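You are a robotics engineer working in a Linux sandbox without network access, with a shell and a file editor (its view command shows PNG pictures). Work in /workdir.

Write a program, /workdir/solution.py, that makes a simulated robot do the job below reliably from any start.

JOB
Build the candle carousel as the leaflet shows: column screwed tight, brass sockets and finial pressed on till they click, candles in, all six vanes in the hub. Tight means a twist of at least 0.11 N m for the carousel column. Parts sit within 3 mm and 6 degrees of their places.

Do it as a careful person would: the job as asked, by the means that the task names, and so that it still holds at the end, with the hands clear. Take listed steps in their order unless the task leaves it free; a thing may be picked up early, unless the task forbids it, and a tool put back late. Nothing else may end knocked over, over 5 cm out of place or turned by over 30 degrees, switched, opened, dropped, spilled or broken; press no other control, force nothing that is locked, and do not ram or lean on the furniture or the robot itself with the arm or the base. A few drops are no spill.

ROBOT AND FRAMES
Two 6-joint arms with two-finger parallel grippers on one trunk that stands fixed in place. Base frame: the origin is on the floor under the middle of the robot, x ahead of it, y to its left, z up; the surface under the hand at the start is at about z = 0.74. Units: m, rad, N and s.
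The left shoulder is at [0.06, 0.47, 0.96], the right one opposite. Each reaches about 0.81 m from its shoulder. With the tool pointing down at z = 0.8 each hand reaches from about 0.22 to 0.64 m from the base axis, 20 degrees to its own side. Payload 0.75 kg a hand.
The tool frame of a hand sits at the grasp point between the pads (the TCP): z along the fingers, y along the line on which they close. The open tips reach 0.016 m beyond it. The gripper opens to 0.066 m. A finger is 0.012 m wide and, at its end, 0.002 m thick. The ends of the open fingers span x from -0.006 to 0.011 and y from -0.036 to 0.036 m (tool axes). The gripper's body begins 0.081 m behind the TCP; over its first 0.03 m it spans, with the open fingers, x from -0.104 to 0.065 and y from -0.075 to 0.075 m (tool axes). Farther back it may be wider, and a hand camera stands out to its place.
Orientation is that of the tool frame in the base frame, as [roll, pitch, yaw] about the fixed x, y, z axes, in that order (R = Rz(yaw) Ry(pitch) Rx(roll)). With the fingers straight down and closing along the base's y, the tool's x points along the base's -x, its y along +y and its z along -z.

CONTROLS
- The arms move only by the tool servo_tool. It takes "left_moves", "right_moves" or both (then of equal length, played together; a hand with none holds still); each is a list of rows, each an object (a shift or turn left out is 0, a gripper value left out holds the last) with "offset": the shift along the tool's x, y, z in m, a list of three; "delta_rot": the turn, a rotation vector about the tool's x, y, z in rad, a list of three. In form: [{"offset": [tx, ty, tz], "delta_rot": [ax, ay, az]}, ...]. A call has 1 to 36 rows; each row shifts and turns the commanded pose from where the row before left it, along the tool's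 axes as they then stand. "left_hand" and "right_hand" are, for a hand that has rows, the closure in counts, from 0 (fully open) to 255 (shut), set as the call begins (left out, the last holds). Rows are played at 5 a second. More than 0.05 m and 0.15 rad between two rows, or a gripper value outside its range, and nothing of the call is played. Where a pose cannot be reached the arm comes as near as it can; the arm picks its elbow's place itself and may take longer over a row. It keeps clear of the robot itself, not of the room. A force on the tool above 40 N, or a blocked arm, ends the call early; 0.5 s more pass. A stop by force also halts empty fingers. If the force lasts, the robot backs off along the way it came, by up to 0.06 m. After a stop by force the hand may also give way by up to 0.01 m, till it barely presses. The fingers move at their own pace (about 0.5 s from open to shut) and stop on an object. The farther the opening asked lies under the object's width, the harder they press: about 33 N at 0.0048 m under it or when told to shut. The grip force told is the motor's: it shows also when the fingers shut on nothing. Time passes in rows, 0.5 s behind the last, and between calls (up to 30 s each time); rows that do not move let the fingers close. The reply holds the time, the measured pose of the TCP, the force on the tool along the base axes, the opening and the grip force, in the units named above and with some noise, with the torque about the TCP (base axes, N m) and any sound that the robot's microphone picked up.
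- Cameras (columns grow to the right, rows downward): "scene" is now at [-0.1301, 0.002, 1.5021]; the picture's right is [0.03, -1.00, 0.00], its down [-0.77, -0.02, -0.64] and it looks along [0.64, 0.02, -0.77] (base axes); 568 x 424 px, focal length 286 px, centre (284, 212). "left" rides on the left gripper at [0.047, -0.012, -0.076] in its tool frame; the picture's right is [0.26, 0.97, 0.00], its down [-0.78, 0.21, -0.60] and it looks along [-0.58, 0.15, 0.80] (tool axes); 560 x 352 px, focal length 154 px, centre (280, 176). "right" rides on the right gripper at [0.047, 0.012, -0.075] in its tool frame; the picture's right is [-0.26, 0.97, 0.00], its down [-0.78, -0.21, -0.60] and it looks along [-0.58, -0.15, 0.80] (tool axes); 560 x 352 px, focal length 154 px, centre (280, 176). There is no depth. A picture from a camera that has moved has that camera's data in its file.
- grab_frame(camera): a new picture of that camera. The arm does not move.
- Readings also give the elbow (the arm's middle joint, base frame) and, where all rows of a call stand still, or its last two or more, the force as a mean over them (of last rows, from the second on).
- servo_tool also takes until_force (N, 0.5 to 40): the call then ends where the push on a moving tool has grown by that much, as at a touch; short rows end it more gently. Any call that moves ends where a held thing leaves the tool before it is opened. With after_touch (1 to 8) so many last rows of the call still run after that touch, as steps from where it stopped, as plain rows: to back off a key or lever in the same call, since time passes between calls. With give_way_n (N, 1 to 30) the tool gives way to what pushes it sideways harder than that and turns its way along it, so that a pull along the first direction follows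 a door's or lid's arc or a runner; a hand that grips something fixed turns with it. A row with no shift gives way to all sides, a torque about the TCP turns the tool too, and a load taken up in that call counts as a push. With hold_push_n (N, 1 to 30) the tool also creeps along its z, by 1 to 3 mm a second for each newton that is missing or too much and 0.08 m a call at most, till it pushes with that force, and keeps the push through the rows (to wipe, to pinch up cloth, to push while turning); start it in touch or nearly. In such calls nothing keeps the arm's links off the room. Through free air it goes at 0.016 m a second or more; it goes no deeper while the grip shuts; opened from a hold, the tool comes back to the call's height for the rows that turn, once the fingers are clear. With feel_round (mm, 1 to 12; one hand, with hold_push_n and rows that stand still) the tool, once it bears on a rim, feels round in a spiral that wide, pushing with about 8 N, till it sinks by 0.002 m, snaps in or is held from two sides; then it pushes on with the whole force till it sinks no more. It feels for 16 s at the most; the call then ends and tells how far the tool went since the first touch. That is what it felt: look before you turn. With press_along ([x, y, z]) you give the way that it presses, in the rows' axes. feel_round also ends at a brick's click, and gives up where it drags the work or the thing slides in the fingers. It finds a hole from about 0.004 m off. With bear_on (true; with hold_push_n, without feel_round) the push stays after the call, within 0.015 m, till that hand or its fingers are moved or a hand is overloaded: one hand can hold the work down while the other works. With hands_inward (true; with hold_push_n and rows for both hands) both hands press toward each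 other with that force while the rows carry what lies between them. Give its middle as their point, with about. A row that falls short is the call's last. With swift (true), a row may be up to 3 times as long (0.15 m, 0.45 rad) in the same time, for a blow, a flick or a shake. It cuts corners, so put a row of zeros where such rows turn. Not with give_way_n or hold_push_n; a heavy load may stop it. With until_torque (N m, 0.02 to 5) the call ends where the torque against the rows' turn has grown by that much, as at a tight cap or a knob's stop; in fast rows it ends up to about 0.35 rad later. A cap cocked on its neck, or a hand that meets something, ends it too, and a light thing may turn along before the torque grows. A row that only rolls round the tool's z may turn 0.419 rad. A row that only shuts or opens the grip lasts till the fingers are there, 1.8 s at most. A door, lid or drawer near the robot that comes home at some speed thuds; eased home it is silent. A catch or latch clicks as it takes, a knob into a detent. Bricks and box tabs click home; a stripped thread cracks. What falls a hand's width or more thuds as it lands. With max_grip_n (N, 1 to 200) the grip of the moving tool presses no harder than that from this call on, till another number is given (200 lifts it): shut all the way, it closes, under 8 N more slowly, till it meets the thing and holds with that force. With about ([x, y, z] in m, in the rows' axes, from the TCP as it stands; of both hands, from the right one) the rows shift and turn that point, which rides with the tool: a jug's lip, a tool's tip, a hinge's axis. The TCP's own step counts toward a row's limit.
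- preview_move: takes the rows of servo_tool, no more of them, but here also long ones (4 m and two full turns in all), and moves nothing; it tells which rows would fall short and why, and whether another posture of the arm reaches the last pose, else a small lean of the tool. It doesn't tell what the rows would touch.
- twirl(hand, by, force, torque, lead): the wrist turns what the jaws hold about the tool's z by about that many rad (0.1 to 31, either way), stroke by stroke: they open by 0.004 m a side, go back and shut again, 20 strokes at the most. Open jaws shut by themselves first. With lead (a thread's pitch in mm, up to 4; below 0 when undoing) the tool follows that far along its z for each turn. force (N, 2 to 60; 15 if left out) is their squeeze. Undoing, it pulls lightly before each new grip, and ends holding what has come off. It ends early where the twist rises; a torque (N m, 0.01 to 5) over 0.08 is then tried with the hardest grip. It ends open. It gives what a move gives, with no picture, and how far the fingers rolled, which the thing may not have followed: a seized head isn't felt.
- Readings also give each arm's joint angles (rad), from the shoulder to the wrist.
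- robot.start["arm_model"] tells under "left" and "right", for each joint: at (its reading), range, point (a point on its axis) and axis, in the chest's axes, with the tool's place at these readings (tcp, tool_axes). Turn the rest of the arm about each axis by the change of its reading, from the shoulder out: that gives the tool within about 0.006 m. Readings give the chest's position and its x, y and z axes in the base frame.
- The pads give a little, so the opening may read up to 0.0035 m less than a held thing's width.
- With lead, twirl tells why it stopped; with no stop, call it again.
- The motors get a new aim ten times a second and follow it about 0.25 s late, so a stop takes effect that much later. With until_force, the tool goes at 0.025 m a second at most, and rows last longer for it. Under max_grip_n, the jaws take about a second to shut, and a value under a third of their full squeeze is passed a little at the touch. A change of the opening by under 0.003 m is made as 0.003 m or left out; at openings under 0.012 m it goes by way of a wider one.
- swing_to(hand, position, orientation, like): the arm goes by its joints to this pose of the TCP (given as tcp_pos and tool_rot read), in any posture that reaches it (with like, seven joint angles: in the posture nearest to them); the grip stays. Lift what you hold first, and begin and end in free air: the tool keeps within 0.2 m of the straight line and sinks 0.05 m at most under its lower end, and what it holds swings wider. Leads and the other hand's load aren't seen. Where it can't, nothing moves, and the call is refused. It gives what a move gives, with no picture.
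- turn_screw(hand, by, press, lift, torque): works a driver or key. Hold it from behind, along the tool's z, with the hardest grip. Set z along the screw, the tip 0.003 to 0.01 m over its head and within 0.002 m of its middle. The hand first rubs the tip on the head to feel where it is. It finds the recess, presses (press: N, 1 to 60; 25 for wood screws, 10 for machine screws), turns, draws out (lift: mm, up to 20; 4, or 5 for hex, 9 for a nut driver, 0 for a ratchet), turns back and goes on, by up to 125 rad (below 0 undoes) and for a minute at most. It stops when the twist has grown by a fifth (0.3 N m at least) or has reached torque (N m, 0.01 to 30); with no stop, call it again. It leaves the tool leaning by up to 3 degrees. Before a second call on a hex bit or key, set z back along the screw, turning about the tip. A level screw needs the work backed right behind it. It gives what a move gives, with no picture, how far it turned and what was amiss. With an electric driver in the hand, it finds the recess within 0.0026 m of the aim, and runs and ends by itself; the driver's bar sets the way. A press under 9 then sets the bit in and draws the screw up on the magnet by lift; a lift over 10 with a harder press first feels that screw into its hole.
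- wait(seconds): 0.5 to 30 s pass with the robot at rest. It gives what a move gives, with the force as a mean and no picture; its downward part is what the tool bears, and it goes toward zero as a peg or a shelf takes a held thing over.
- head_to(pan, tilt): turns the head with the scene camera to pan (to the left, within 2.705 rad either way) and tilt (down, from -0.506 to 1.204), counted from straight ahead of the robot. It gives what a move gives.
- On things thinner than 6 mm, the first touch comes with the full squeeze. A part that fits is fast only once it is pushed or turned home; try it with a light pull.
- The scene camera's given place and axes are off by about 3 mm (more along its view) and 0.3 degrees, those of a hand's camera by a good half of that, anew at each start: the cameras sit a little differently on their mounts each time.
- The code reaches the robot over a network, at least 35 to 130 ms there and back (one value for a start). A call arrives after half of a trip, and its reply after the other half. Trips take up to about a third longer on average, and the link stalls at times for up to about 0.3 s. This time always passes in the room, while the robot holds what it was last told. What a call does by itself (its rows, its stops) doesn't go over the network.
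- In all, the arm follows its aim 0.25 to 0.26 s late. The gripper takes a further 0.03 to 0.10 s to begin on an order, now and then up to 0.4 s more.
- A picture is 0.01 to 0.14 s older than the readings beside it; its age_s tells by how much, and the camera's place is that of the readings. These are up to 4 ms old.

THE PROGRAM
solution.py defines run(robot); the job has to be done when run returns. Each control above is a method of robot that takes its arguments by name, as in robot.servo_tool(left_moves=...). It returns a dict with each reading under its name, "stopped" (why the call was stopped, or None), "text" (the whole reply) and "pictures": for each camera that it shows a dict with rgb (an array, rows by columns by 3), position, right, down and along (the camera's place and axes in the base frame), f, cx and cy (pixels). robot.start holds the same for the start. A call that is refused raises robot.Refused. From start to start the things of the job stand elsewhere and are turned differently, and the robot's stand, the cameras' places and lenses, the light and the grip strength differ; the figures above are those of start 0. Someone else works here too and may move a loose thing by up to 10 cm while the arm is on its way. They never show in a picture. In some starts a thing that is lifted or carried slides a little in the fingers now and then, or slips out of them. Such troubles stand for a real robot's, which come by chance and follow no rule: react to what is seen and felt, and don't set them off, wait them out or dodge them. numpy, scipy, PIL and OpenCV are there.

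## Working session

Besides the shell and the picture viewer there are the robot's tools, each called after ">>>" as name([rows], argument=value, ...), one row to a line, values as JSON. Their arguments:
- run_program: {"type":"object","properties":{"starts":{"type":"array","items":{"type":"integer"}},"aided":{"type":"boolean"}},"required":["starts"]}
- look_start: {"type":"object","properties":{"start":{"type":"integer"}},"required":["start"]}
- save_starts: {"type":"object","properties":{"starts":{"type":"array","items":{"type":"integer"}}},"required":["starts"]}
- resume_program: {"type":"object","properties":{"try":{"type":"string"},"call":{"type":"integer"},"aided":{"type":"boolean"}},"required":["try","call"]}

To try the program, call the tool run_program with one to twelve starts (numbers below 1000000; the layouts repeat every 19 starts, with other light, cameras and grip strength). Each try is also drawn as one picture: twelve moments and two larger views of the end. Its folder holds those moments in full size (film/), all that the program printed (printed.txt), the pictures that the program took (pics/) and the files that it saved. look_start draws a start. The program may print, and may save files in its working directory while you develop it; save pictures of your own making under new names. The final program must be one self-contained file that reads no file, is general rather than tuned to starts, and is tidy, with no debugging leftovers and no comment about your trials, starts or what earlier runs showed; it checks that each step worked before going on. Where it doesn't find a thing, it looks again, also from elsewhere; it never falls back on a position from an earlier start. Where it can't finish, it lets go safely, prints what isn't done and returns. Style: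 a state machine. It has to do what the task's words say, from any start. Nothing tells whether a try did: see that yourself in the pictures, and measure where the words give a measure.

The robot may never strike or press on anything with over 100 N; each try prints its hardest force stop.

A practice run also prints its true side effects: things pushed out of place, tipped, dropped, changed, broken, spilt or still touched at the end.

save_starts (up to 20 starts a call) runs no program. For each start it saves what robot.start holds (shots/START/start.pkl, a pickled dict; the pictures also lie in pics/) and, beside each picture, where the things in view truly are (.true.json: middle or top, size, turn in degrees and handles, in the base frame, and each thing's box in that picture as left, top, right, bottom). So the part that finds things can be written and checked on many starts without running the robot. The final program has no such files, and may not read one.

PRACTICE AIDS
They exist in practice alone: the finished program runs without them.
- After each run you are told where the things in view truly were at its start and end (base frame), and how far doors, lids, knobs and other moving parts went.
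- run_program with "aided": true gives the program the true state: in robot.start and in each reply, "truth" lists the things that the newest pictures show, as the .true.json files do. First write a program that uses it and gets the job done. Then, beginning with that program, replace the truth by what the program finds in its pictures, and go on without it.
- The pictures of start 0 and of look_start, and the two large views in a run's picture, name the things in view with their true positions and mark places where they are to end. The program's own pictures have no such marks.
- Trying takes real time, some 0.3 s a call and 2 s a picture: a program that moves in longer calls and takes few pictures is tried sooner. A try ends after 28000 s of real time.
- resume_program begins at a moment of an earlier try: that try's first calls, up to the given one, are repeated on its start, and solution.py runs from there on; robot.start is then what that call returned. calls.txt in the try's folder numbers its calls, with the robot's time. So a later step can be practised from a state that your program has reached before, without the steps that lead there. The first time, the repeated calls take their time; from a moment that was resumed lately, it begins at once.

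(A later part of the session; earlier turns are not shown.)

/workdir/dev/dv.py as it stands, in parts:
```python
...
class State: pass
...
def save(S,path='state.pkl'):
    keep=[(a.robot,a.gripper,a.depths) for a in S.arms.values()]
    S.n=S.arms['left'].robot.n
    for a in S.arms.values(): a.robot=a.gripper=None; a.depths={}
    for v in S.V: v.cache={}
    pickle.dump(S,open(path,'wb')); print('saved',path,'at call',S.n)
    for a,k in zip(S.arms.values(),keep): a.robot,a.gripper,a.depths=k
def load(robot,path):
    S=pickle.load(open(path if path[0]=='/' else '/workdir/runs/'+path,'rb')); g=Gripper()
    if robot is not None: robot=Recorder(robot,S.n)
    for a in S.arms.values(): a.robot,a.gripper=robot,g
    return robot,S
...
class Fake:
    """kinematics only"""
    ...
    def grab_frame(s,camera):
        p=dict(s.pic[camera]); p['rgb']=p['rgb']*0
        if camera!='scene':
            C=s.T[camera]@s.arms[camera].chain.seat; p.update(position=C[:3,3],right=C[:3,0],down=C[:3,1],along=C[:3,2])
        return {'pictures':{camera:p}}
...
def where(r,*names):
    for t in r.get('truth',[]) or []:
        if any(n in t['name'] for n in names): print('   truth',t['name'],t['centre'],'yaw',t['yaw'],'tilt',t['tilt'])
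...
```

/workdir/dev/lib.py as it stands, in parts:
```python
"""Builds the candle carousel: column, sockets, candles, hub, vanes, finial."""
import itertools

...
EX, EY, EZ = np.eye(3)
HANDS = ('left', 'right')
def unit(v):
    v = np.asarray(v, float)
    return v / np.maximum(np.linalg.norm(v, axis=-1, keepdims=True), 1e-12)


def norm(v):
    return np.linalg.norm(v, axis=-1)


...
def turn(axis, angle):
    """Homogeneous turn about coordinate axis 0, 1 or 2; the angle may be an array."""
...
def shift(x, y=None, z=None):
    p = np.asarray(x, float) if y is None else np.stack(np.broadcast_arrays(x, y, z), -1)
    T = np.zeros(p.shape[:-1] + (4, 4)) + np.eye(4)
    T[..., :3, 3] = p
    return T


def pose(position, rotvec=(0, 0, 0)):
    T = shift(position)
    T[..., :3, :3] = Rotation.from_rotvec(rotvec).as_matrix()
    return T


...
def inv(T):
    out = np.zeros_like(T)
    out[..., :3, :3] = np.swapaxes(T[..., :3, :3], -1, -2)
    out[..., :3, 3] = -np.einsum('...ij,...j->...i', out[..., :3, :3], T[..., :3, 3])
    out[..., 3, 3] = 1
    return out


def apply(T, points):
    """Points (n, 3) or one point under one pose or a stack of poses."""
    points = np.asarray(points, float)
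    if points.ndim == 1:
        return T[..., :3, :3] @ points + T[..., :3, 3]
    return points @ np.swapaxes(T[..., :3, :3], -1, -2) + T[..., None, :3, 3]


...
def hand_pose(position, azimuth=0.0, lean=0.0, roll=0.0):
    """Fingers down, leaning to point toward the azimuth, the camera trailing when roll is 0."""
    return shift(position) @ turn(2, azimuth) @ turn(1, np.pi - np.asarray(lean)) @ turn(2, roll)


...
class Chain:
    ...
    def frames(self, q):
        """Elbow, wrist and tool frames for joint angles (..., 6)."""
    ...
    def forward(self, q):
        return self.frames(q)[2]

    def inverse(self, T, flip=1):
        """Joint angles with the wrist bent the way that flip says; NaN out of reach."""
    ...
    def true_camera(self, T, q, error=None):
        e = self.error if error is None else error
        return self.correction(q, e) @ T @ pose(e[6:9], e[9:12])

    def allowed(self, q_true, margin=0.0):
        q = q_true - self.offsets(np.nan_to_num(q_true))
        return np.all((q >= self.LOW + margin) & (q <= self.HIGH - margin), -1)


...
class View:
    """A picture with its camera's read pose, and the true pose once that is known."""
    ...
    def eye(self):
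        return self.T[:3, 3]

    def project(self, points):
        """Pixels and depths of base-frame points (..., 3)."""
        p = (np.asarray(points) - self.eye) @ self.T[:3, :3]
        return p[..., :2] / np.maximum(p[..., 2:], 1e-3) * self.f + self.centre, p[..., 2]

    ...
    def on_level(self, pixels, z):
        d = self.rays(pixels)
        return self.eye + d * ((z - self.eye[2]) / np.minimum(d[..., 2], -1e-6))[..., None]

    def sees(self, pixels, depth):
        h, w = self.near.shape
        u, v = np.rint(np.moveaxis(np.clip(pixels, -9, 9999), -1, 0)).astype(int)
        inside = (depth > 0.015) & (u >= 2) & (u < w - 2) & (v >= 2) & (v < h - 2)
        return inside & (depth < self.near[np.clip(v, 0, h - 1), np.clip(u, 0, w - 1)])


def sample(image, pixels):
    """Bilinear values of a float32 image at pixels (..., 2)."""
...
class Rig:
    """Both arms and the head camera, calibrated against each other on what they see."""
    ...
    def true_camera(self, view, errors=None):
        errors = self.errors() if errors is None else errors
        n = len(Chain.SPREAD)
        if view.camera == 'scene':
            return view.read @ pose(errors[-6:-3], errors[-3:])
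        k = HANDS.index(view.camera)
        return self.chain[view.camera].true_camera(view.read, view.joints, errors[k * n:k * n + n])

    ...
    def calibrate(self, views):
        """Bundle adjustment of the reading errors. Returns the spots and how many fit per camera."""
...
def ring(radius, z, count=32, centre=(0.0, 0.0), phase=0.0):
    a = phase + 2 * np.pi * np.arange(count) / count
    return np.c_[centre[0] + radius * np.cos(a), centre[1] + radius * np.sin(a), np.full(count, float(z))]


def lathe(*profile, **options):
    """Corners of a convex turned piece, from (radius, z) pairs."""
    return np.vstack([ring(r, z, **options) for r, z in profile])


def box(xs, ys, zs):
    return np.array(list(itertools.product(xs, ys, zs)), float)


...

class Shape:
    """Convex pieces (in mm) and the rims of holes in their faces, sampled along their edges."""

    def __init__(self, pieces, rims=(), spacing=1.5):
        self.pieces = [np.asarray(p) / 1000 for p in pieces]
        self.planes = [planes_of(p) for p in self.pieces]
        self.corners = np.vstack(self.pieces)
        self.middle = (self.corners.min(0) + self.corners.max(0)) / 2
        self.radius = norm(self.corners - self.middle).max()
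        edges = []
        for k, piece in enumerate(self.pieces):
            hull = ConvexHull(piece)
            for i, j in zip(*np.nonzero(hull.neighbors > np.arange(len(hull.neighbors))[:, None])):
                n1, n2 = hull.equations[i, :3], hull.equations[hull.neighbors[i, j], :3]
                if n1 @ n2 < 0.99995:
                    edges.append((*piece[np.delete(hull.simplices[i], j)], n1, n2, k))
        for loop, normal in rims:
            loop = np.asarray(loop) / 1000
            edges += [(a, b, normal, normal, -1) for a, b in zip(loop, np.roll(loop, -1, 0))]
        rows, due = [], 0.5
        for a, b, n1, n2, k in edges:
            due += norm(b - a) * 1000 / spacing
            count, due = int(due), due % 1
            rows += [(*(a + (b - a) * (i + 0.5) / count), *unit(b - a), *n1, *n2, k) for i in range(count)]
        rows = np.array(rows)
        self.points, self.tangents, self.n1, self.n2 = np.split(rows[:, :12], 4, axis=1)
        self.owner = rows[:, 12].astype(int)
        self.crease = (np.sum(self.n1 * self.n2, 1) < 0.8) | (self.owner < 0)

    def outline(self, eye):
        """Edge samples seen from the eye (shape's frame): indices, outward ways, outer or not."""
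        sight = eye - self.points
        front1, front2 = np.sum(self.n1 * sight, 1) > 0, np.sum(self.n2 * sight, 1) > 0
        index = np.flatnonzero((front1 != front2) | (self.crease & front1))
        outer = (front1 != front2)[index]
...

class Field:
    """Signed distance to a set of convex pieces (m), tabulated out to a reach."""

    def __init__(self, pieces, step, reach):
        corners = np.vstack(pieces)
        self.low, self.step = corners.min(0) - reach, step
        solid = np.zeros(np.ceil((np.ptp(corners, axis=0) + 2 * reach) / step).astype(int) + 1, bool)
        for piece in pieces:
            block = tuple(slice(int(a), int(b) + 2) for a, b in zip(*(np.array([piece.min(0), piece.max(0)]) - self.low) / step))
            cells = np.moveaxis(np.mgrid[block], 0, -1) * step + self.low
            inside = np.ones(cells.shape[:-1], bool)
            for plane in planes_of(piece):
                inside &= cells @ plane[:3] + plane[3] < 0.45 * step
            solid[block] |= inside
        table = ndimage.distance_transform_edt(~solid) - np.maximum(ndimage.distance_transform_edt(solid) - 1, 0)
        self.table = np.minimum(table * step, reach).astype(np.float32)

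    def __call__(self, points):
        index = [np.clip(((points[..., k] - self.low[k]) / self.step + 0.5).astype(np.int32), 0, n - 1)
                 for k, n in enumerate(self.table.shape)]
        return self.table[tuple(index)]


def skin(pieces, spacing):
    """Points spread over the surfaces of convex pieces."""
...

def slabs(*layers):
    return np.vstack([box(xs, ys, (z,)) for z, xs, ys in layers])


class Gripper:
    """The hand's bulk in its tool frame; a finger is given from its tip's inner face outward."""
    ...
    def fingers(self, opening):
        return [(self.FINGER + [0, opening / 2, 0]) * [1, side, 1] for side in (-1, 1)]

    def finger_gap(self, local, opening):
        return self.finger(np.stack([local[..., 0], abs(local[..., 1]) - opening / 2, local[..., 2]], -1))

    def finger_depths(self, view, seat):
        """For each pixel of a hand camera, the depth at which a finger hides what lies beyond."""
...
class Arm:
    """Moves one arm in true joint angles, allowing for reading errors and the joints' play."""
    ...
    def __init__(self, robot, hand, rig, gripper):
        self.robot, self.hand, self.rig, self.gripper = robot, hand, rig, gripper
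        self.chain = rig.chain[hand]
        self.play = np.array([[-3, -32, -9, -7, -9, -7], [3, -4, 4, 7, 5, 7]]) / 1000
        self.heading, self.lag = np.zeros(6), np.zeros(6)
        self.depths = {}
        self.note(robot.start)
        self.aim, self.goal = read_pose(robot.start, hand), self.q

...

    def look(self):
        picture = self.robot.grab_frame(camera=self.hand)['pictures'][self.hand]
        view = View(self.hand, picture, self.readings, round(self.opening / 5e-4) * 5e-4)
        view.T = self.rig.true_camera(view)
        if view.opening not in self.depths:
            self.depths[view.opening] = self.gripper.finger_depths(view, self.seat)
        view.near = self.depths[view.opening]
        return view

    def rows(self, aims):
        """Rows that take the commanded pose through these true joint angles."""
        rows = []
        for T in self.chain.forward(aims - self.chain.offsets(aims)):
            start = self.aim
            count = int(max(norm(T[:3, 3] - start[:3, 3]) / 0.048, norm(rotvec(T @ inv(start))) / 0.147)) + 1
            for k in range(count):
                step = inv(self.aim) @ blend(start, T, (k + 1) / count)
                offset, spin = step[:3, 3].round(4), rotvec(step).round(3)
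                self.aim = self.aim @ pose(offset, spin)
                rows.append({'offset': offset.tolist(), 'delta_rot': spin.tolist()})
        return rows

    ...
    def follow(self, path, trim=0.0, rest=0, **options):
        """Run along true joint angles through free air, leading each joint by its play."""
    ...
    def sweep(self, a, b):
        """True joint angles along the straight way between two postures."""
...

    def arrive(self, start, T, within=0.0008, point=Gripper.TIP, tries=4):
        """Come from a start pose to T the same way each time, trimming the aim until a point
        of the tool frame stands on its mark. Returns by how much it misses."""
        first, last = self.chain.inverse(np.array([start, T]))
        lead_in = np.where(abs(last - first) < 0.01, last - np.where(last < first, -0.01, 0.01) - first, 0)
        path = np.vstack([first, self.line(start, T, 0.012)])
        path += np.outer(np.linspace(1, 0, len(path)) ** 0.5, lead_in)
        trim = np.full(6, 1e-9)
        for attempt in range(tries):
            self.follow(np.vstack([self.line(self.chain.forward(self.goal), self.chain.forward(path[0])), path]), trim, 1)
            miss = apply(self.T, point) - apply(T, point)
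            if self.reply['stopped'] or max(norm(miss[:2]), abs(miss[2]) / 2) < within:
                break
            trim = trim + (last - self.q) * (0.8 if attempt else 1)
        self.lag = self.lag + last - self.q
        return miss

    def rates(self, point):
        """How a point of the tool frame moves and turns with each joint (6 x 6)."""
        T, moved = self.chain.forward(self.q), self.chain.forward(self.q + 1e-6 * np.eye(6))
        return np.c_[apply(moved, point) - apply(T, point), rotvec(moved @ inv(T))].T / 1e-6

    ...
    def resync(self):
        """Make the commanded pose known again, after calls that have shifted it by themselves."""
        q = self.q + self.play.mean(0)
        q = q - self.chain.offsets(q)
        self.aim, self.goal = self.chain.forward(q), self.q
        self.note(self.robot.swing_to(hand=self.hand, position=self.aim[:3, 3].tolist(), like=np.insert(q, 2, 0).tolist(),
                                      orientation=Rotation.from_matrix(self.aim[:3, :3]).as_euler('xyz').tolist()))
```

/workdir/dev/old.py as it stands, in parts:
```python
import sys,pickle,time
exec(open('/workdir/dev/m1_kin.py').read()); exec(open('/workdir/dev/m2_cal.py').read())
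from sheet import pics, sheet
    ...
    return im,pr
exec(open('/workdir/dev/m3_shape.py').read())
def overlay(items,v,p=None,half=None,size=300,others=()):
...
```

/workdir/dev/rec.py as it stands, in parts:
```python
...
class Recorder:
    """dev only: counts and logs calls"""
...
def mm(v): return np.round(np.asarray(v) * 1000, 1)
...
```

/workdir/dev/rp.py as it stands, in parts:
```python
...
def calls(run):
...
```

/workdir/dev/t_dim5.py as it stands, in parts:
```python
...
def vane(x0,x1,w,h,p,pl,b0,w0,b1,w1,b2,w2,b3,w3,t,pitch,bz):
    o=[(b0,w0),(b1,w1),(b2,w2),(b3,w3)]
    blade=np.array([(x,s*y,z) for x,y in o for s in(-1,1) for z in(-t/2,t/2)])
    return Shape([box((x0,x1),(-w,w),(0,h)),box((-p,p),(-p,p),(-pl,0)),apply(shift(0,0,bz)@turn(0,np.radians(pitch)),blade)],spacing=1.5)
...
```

View /workdir/v/a.png

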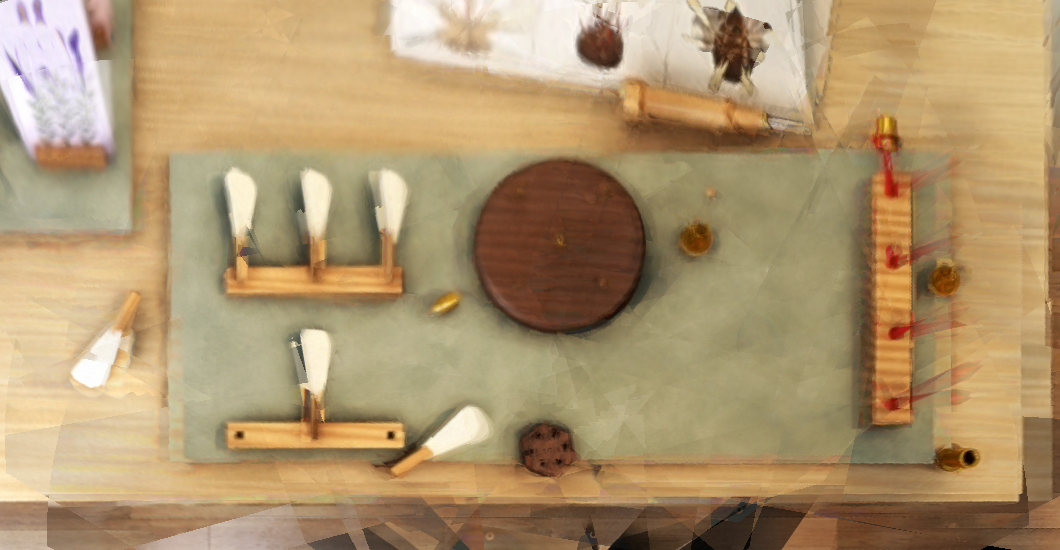

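```bash
cd /workdir
cd dev; mkdir -p old; cp m*.py lib.py dv.py old/; 
python3 - <<'EOF'
import re
s=open('m3_shape.py').read()
s=s.replace('''    """Convex pieces (in mm) and the rims of holes in their faces, sampled along their edges."""

    def __init__(self, pieces, rims=(), spacing=1.5):
        self.pieces = [np.asarray(p) / 1000 for p in pieces]
''','''    """Convex pieces (material, corners in mm) and the rims of holes, sampled along their edges."""

    def __init__(self, pieces, rims=(), spacing=1.5):
        self.pieces = [np.asarray(corners) / 1000 for _, corners in pieces]
        self.materials = [material for material, _ in pieces]
''')
s=s.replace('''        self.crease = (np.sum(self.n1 * self.n2, 1) < 0.8) | (self.owner < 0)
''','''        self.crease = (np.sum(self.n1 * self.n2, 1) < 0.8) | (self.owner < 0)
        self.skin = skin(self.pieces, 2 * spacing)

    @functools.cached_property
    def field(self):
        return Field(self.pieces, max(0.001, self.radius / 50), 0.03)
''')
w=open('m4_world.py').read()
i=w.index('class Field'); j=w.index('def slabs')
s=s.replace('class Shape:',w[i:j]+'class Shape:')
open('m3_shape.py','w').write(s)
w=w[:i]+w[j:]
open('m4_world.py','w').write(w)
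k=open('m1_kin.py').read().replace('import itertools','import functools\nimport itertools')
open('m1_kin.py','w').write(k)
a=open('m6_arm.py').read()
a=a[:a.index('    def arrive')]+a[a.index('    def rates'):]
open('m6_arm.py','w').write(a)
EOF
cat > m5_parts.py <<'EOF'

# ------------------------------------------------------------------- parts

def vane_blade():
    outline = [(36.3, 7.6), (92.5, 18.7), (99.3, 15.85), (103.7, 9.35)]
    flat = np.array([(x, side * y, z) for x, y in outline for side in (-1, 1) for z in (-1.45, 1.45)])
    return apply(shift(0, 0, 5.9) @ turn(0, np.radians(28.5)), flat)


TABLE_HEIGHT, MAT_THICKNESS, MAT_HALF = 0.74, 0.010, np.array([0.16, 0.39])
PIN_PLACES = [pose((0.062 * np.cos(a), 0.062 * np.sin(a), 0.018)) for a in np.pi / 4 + np.arange(4) * np.pi / 2]
VANE_PLACES = [turn(2, a) @ shift(0.01635, 0, 0.02) for a in np.arange(6) * np.pi / 3]
DROOP = turn(1, np.radians(3))
RACK_PLACES = {'vane': [shift(x, y, 0.0145) @ DROOP for x in (-0.135, 0.02) for y in (0.17, 0.245, 0.32)],
               'candle': [shift(x, -0.33, 0.0) for x in (-0.105, -0.035, 0.035, 0.105)]}
SQUARE = np.array([[1, 1, 0], [-1, 1, 0], [-1, -1, 0], [1, -1, 0]])

SHAPES = {
    'foot': Shape([('dark', lathe((85, 0), (85, 13.6), (80.8, 18), count=72)),
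                   ('brass', lathe((3.9, 18), (3.9, 28.5), (2.8, 29.7), count=12))]
                  + [('brass', lathe((2.8, 18), (3.0, 23), (2.0, 24.2), count=12, centre=1000 * T[:2, 3]))
                     for T in PIN_PLACES], spacing=2.5),
    'column': Shape([('wood', lathe((15, 0), (15, 14), (11, 20))), ('wood', lathe((11, 20), (11, 95))),
                     ('wood', lathe((11, 95), (13.7, 102), (9, 110))), ('wood', lathe((9, 110), (9, 138))),
                     ('brass', lathe((8, 138), (8, 140))), (None, lathe((2.25, 140), (2.25, 179), (1, 180.3), count=12))],
                    [(ring(4, 0, 16), -EZ)], 2.0),
    'socket': Shape([('brass', lathe((9, 0), (9, 8))), ('brass', lathe((9, 7), (15, 9.3), (15, 10.3))),
                     ('brass', lathe((9.85, 10.3), (9.85, 24.9)))],
                    [(ring(6.8, 24.9), EZ), (ring(3.1, 0, 16), -EZ)], 1.0),
    'candle': Shape([('red', lathe((6.5, 0), (6.5, 61), (1.8, 71), count=24)), (None, lathe((0.9, 71), (0.9, 79), count=6))]),
    'hub': Shape([('dark', lathe((27.55, 0), (27.55, 20), count=6, phase=np.pi / 6))],
                 [(apply(T, SQUARE * 0.0039) * 1000, EZ) for T in VANE_PLACES] + [(ring(2.2, 20, 16), EZ)], 1.2),
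    'vane': Shape([('wood', box((-4.4, 39.7), (-4.9, 4.9), (0, 11.5))), ('wood', box((-4, 4), (-4, 4), (-13, 0))),
                   ('cream', vane_blade())]),
    'finial': Shape([('brass', lathe((7.6, 0), (7.6, 15.3), (6.15, 19), (2.35, 24), (0.4, 26)))],
                    [(ring(3.2, 0, 16), -EZ)], 1.0),
    'mat': Shape([('green', box((-160, 160), (-390, 390), (-10, 0)))], spacing=8),
    'racks': Shape([('wood', box((x - 12.5, x + 12.5), (157.5, 332.5), (0, 14))) for x in (-135, 20)]
                   + [('wood', box((-125, 125), (-349, -311), (0, 16))), ('wood', lathe((3, 0), (3, 10), count=8, centre=(108, -151)))],
                   spacing=2.5),
    'leaflet': Shape([('cream', slabs((0, (0, 150), (-210, 210)), (260, (150,), (-210, 210))))], spacing=6),
    'other kit': Shape([(None, box((72, 300), (430, 750), (-10, 0))), (None, box((130, 300), (445, 750), (0, 130)))], spacing=7),
    'trunk': Shape([(None, box((145, 175), (-700, 700), (760, 840)))], spacing=10),
}


class Thing:
    """A part or fixture, loose at a pose or riding at a place on its host."""

    def __init__(self, kind, place, host=None):
        self.kind, self.shape, self.place, self.host = kind, SHAPES[kind], place, host

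    @property
    def T(self):
        return self.place if self.host is None else self.host.T @ self.place

    @property
    def middle(self):
        return apply(self.T, self.shape.middle)


class Space:
    """The room around the things, as they stand at one moment."""

    def __init__(self, gripper, mat, things):
        self.gripper, self.mat = gripper, mat.T
        points = [apply(mat.T, mat.shape.points)] + [apply(t.T, t.shape.skin) for t in things if t is not mat]
        self.points = np.vstack(points).astype(np.float32)
        self.tall = self.points[self.points[:, 2] > self.mat[2, 3] + 0.06]

    def heights(self, points):
        """How high points lie over the mat or the table."""
        local = apply(inv(self.mat), points)
        return local[..., 2] + MAT_THICKNESS * np.any(abs(local[..., :2]) > MAT_HALF, -1)

    def part_gap(self, shape, T):
        near = self.points[norm(self.points - apply(T, shape.middle).astype(np.float32)) < shape.radius + 0.03]
        return shape.field(apply(inv(T), near)).min(initial=0.03)

    def gaps(self, chain, postures, opening, load=None):
        """The least clearance of the arm, and of a load (shape, pose in the tool), at each posture."""
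        outline = np.vstack(self.gripper.fingers(opening))
        for elbow, wrist, tool in zip(*chain.frames(postures)):
            local = (self.points - tool[:3, 3].astype(np.float32)) @ tool[:3, :3].astype(np.float32)
            local = local[(abs(local[:, 0] + 0.02) < 0.13) & (abs(local[:, 1]) < 0.11) & (abs(local[:, 2] + 0.1) < 0.16)]
            link = wrist[:3, 3] - elbow[:3, 3]
            along = np.clip((self.tall - elbow[:3, 3]) @ link / (link @ link), 0, 1)
            gap = min(self.gripper.finger_gap(local, opening).min(initial=0.03),
                      self.gripper.body(local).min(initial=0.04) - 0.004,
                      norm(self.tall - elbow[:3, 3] - along[:, None] * link).min(initial=1) - Gripper.FOREARM - 0.01,
                      self.heights(apply(tool, outline)).min() + 0.002,
                      self.heights(apply(tool, self.gripper.bulk)).min() - 0.004)
            if load is not None:
                shape, T = load[0], tool @ load[1]
                gap = min(gap, self.part_gap(shape, T), self.heights(apply(T, shape.corners)).min())
            yield gap
EOF
cat > m7_way.py <<'EOF'

# ------------------------------------------------------ routes and lookouts

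def strain(chain, q):
    """How awkward postures are; infinite where the arm cannot take them."""
    with np.errstate(invalid='ignore'):
        cost = (np.maximum(0, 0.9 - q[..., 2]) / 0.45) ** 2 + (np.maximum(0, 0.6 - q[..., 4]) / 0.3) ** 2 \
            + (np.maximum(0, q[..., 4] - 1.8) / 0.3) ** 2 + 0.3 * np.maximum(0, abs(q[..., 3]) - 1.2) ** 2 \
            + (np.maximum(0, q[..., 2] - 2.4) / 0.3) ** 2 + 0.02 * q[..., 5] ** 2
        fine = chain.allowed(q, 0.04) & (q[..., 2] > 0.42) & (q[..., 4] > 0.22) & (abs(q[..., 0]) < 1.9)
    return np.where(fine, cost, np.inf)


def route(arm, space, goal, load, rng, margin=0.022):
    """Postures to pass on a clear way to a goal posture; None if there is none."""
    chain, start = arm.chain, arm.goal
    ends = list(space.gaps(chain, np.array([start, goal]), arm.opening, load))
    leads = np.array([0.55, 0.55, 0.35, 0.12, 0.2, 0.11])

    def lengths(stops):
        return norm(np.diff(stops, axis=0) * leads)

    def slack(stops):
        marks = np.r_[0, np.cumsum(lengths(stops) + 1e-9)]
        along = rng.permutation(np.arange(0.006, marks[-1], 0.012))
        postures = np.array([np.interp(along, marks, joint) for joint in stops.T]).T
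        needs = np.minimum(margin, np.minimum(ends[0] + 0.12 * along, ends[1] + 0.12 * (marks[-1] - along)) - 0.003)
        return all(gap >= need for gap, need in zip(space.gaps(chain, postures, arm.opening, load), needs))

    ways = [np.array([start, goal])]
    for size in np.linspace(0.05, 1, 160):
        vias = [q + size * rng.uniform([-.35, -.9, -.1, 0, 0, 0], [.35, -.1, .7, 0, 0, 0]) for q in (start, goal)]
        vias = [np.clip(q, chain.LOW + 0.15, chain.HIGH - 0.05) for q in vias]
        ways.append(np.array([start] + [vias, vias, vias[:1], vias[1:]][rng.integers(4)] + [goal]))
    return next((way[1:] for way in sorted(ways, key=lambda way: lengths(way).sum()) if slack(way)), None)


def sight(arm, tools, targets):
    """For tool poses, the targets' offsets from the camera and whether it would see them."""
    cameras = tools @ arm.seat
    local = apply(inv(cameras), targets)
    lens = arm.lens()
    pixels = local[..., :2] / np.maximum(local[..., 2:], 1e-3) * lens.f + lens.centre
    inside = np.all(abs(pixels - lens.centre) < lens.centre - 12, -1)
    return targets - cameras[:, None, :3, 3], inside & lens.sees(pixels, local[..., 2])


def lookouts(arm, space, targets, count, rng, lowest, margin=0.03):
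    """Postures whose pictures together cover the targets, in a short order."""
    chain, n = arm.chain, 2500
    aims = targets[rng.integers(len(targets), size=n)]
    radial = np.arctan2(*(aims - chain.shoulder)[:, 1::-1].T)
    tools = hand_pose(aims, radial + rng.uniform(-1, 1, n), rng.uniform(0, 0.75, n), rng.uniform(-np.pi, np.pi, n))
    rays = unit(np.c_[rng.uniform(-0.7, 0.7, n), rng.uniform(-0.9, -0.2, n), np.ones(n)]) * rng.uniform(0.17, 0.36, (n, 1))
    tools = tools @ shift(-apply(arm.seat, rays))
    postures = chain.inverse(tools)
    keep = (strain(chain, postures) < 1.0) & (tools[:, 2, 3] > lowest)
    tools, postures = tools[keep], postures[keep]
    offsets, seen = sight(arm, tools, targets)
    detail = seen * np.maximum(0, -unit(offsets)[..., 2]) ** 2 * (0.2 / np.maximum(norm(offsets), 0.2)) ** 2
    covered, chosen, open_ = np.full(len(targets), 0.15), [], np.ones(len(tools), bool)
    while len(chosen) < count and open_.any():
        best = np.where(open_, np.sum(1 / covered - 1 / (covered + detail), 1), -1).argmax()
        open_[best] = False
        if next(space.gaps(chain, postures[best][None], arm.opening)) >= margin:
            open_ &= norm(tools[:, :3, 3] - tools[best, :3, 3]) > 0.04
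            covered += detail[best]
            chosen.append(postures[best])
    order = [arm.goal]
    while chosen:
        order.append(chosen.pop(int(np.argmin(norm((np.array(chosen) - order[-1]) * [3, 3, 2, 1, 1, 1])))))
    return order[1:]
EOF
python3 - <<'EOF'
a=open('/workdir/dev/m6_arm.py').read()
i=a.index('    def look(self)'); j=a.index('    def rows(')
a=a[:i]+'''    def lens(self, picture=None):
        """A view of this hand's camera that knows what the fingers now hide."""
        view = View(self.hand, picture or self.sample, self.readings, round(self.opening / 5e-4) * 5e-4)
        if view.opening not in self.depths:
            self.depths = dict(list(self.depths.items())[-5:])
            self.depths[view.opening] = self.gripper.finger_depths(view, self.seat)
        view.near = self.depths[view.opening]
        return view

    def look(self):
        view = self.lens(self.robot.grab_frame(camera=self.hand)['pictures'][self.hand])
        view.T, view.tool = self.rig.true_camera(view), self.T
        return view

'''+a[j:]
a=a.replace("        self.depths = {}\n","        self.depths, self.sample = {}, robot.start['pictures'][hand]\n")
open('/workdir/dev/m6_arm.py','w').write(a)
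EOF
cat mk.sh; cat > s1.py <<'EOF'
from dv import *
def find_mat(view):
    xs,ys=np.arange(.1,.9,.004),np.arange(-.8,.9,.004)
    P=np.stack(np.broadcast_arrays(xs[:,None],ys[None],.75),-1); px,d=view.project(P)
    c=np.log(sample(cv2.GaussianBlur(view.rgb.astype(np.float32),(0,0),.7),px)+10); r,b=c[...,0]-c[...,1],c[...,2]-c[...,1]
    g=(np.exp(-((r-.05)/.09)**2-((b+.3)/.17)**2)-np.exp(-((r-.24)/.09)**2-((b+.38)/.17)**2))*view.sees(px,d)
    best=(-9,)
    k=np.stack(np.meshgrid(np.arange(-60,61),np.arange(-115,116),indexing='ij'),-1)*.004
    for yaw in np.radians(np.arange(-8,8.1,1)):
        out=(abs(k@turn(2,yaw)[:2,:2])-MAT_HALF).max(-1)
        K=((out<0)&(out>-.03))*1.-((out>0)&(out<.03)); s=cv2.filter2D(g.astype(np.float32),-1,(K/abs(K).sum()).astype(np.float32),borderType=cv2.BORDER_CONSTANT)
        i,j=np.unravel_index(s.argmax(),s.shape); best=max(best,(s[i,j],xs[i],ys[j],yaw))
    return best
def go(arm,space,q,rng,**k):
    way=route(arm,space,q,None,rng); assert way is not None
    path=[];a=arm.goal
    for b in way: path.append(arm.sweep(a,b)); a=b
    return arm.follow(np.vstack(path),**k)
def parkq(arm): return arm.chain.inverse(hand_pose([0.25,-arm.chain.side*0.66,1.05],-arm.chain.side*0.7,0.1))
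def run(robot):
    robot=Recorder(robot); t0=time.time(); S=State(); rig=S.rig=Rig(robot.start); g=Gripper(); arms=S.arms={h:Arm(robot,h,rig,g) for h in HANDS}; rng=np.random.default_rng(0)
    for a in arms.values(): a.resync(); a.follow(a.sweep(a.goal,parkq(a)))
    V=S.V=[View('scene',robot.grab_frame(camera='scene')['pictures']['scene'])]
    s,x,y,yaw=find_mat(V[0]); print('mat',s,x,y,yaw); mat=Thing('mat',shift(x,y,.75)@turn(2,yaw)); S.mat=mat.T
    px=np.stack(np.meshgrid(np.arange(568),np.arange(424)),-1); V[0].near[V[0].on_level(px,.74)[...,0]<x-.23]=0
    things=[Thing('leaflet',shift(.16,v,-.01),mat) for v in (-.15,.15)]+[Thing('other kit',np.eye(4),mat),Thing('trunk',np.eye(4))]+[Thing('candle',T,mat) for T in RACK_PLACES['candle']]
    space=Space(g,mat,things)
    for a in arms.values():
        side=-a.chain.side
        P=apply(mat.T,np.array([(u,side*v,0) for u in np.arange(-.21,.26,.03) for v in np.arange(-.12,.6 if side>0 else .48,.03)]))
        for q in lookouts(a,space,P,14,rng,.87):
            go(a,space,q,rng,rest=2); V.append(a.look()); print(a.hand,mm(a.T[:3,3]),np.round(q,2),mm(a.T[:3,3]-a.chain.forward(q)[:3,3]))
        go(a,space,parkq(a),rng)
    print('survey',time.time()-t0); t0=time.time(); S.X,n=rig.calibrate(V); print('cal',time.time()-t0,n,rig.residual)
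    for a in arms.values(): a.goal=a.q
    save(S)
EOF
./mk.sh; python3 - <<'EOF'
import sys; sys.path.insert(0,'/workdir/dev')
import time; t=time.time()
from s1 import *
print('import',time.time()-t,{k:len(s.skin) for k,s in SHAPES.items()})
for r in ('010_start0','010_start1','010_start4','010_start6'):
    _,S=load(None,r+'/state.pkl'); print(find_mat(S.V[0]))
import os; os.makedirs('/tmp/dry',exist_ok=True); os.chdir('/tmp/dry')
f=Fake('010_start6/state.pkl'); f.start=calls('010_start6')[0][2]
_,S=load(None,'010_start6/state.pkl'); g0=f.grab_frame
def gf(camera):
    r=g0(camera)
    if camera=='scene': r['pictures']['scene']['rgb']=S.V[0].rgb
    return r
f.grab_frame=gf
try: run(f)
except Exception as e: import traceback; traceback.print_exc()
EOF
```

```text
#!/bin/bash
# builds lib.py from the parts
cd /workdir/dev; cat m[0-9]_*.py > lib.py
import 0.8066515922546387 {'foot': 1, 'column': 1, 'socket': 1, 'candle': 1, 'hub': 1, 'vane': 1, 'finial': 1, 'mat': 1, 'racks': 1, 'leaflet': 1, 'other kit': 1, 'trunk': 1}
(np.float32(0.49359772), np.float64(0.5040000000000003), np.float64(0.12800000000000078), np.float64(0.0))
(np.float32(0.3721314), np.float64(0.4480000000000003), np.float64(-0.023999999999999355), np.float64(0.0))
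(np.float32(0.42118835), np.float64(0.5440000000000004), np.float64(0.17600000000000082), np.float64(0.0))
(np.float32(0.5517768), np.float64(0.4520000000000003), np.float64(-0.08799999999999941), np.float64(0.0))
mat 0.5492748 0.4480000000000003 -0.08799999999999941 0.0
left [320.5 402.4 889.3] [-0.05 -0.32  2.67  0.92  0.53  1.47] [ 0.5 -0.4  1. ]
left [411.3 281.9 984.5] [ 0.22 -0.06  2.06  0.75  0.88  1.95] [ 0.9 -0.5  4. ]
left [544.2 314.5 877.1] [0.19 0.42 1.71 0.53 0.69 2.35] [2.6 0.9 3.2]
left [455.5 -18.5 931.8] [0.89 0.61 1.23 0.01 0.68 2.22] [ 0.5 -1.   2.9]
left [385.  -43.9 903. ] [0.96 0.79 0.91 0.15 1.17 2.38] [-0.9 -0.6  1.7]
left [493.8 -15.1 944.6] [0.82 0.85 0.69 0.07 1.16 1.92] [1.3 0.5 1.4]
left [536.4 126.6 915.2] [ 0.77  0.68  1.14 -0.49  1.06 -2.22] [ 1.  -0.2 10.3]
left [515.2  84.8 930.7] [ 0.83  0.87  0.68 -0.4   1.47 -2.38] [-0.5 -0.3  0.5]
left [526.6 -27.4 884.9] [ 0.8   1.    0.61  0.06  1.02 -2.94] [0.6 0.1 0.8]
left [388.1 -57.3 948.5] [ 1.16  0.74  0.95 -0.53  1.1  -2.65] [-0.   0.1  6.4]
left [320.6  28.7 952.5] [ 1.22  0.3   1.69 -0.71  0.79 -2.61] [-0.1 -0.2  3.3]
left [503.4 339.4 958.5] [ 0.36  0.17  1.76 -0.23  0.86 -2.47] [-0.1  0.3  1.7]
left [585.6 324.6 899.8] [ 0.36  0.62  1.21 -0.27  1.16 -2.84] [0.1 0.3 0.2]
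left [390.4 384.3 882.9] [ 0.43 -0.    2.28 -0.5   0.67 -1.12] [ 0.2 -0.1  0.8]
right [ 289.  -417.4  894.6] [-0.2  -0.24  2.53  0.63  0.95 -0.89] [0.9 0.9 0.9]
right [ 487.3 -446.3  904.1] [ 0.14  0.28  1.76 -0.22  1.02 -1.73] [ 2.2 -0.2  3.9]
right [ 499.6 -352.8  969.3] [ 0.35  0.15  1.77 -0.27  0.89 -2.75] [ 1.9  0.6 10.3]
right [ 537.2 -363.1  925. ] [ 0.33  0.26  1.78 -0.42  0.7  -2.88] [ 0.5 -1.1  0.9]
right [ 488.4 -393.4  904.8] [ 0.24  0.14  2.02 -0.25  0.55 -2.79] [ 0.4 -0.3  4.5]
right [ 535.1 -229.7  926.9] [ 0.59  0.47  1.42 -0.39  1.   -2.61] [0.9 0.4 2.3]
right [ 551.9 -165.6  897.7] [ 0.66  0.69  1.12 -0.34  1.11 -2.78] [0.1 0.7 1.2]
right [445.6 -40.9 924.6] [ 0.84  0.88  0.63 -0.02  1.59  2.  ] [-0.3  0.4  0.9]
right [ 484.1 -110.3  935. ] [ 0.72  0.48  1.36 -0.07  0.91  2.15] [ 0.5 -0.4  3.4]
right [ 433.3 -125.4  938.9] [0.63 0.4  1.48 0.36 1.05 2.03] [ 0.  -0.1  2. ]
right [ 296.8 -115.9  933.3] [0.95 0.05 2.03 0.11 0.61 2.28] [0.1 0.  1. ]
right [ 313.8 -158.9  935.4] [ 0.98 -0.04  2.17 -0.37  0.53  2.9 ] [ 0.1 -0.   0.6]
right [ 417.1 -308.9  917.7] [0.16 0.14 2.   0.67 0.98 1.34] [0.4 0.1 0.4]
right [ 503.6 -500.6  877.2] [-0.31  0.27  2.05  1.03  0.65  1.15] [-0.  -0.1  0.1]
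survey 1.501753568649292Traceback (most recent call last):
  File "<stdin>", line 15, in <module>
  File "/workdir/dev/s1.py", line 34, in run
    print('survey',time.time()-t0); t0=time.time(); S.X,n=rig.calibrate(V); print('cal',time.time()-t0,n,rig.residual)
                                                          ~~~~~~~~~~~~~^^^
  File "/workdir/dev/lib.py", line 316, in calibrate
    errors, count = self.errors(), spot.max() + 1
                                   ~~~~~~~~^^
    return umr_maximum(a, axis, None, out, keepdims, initial, where)
ValueError: zero-size array to reduction operation maximum which has no identity
```

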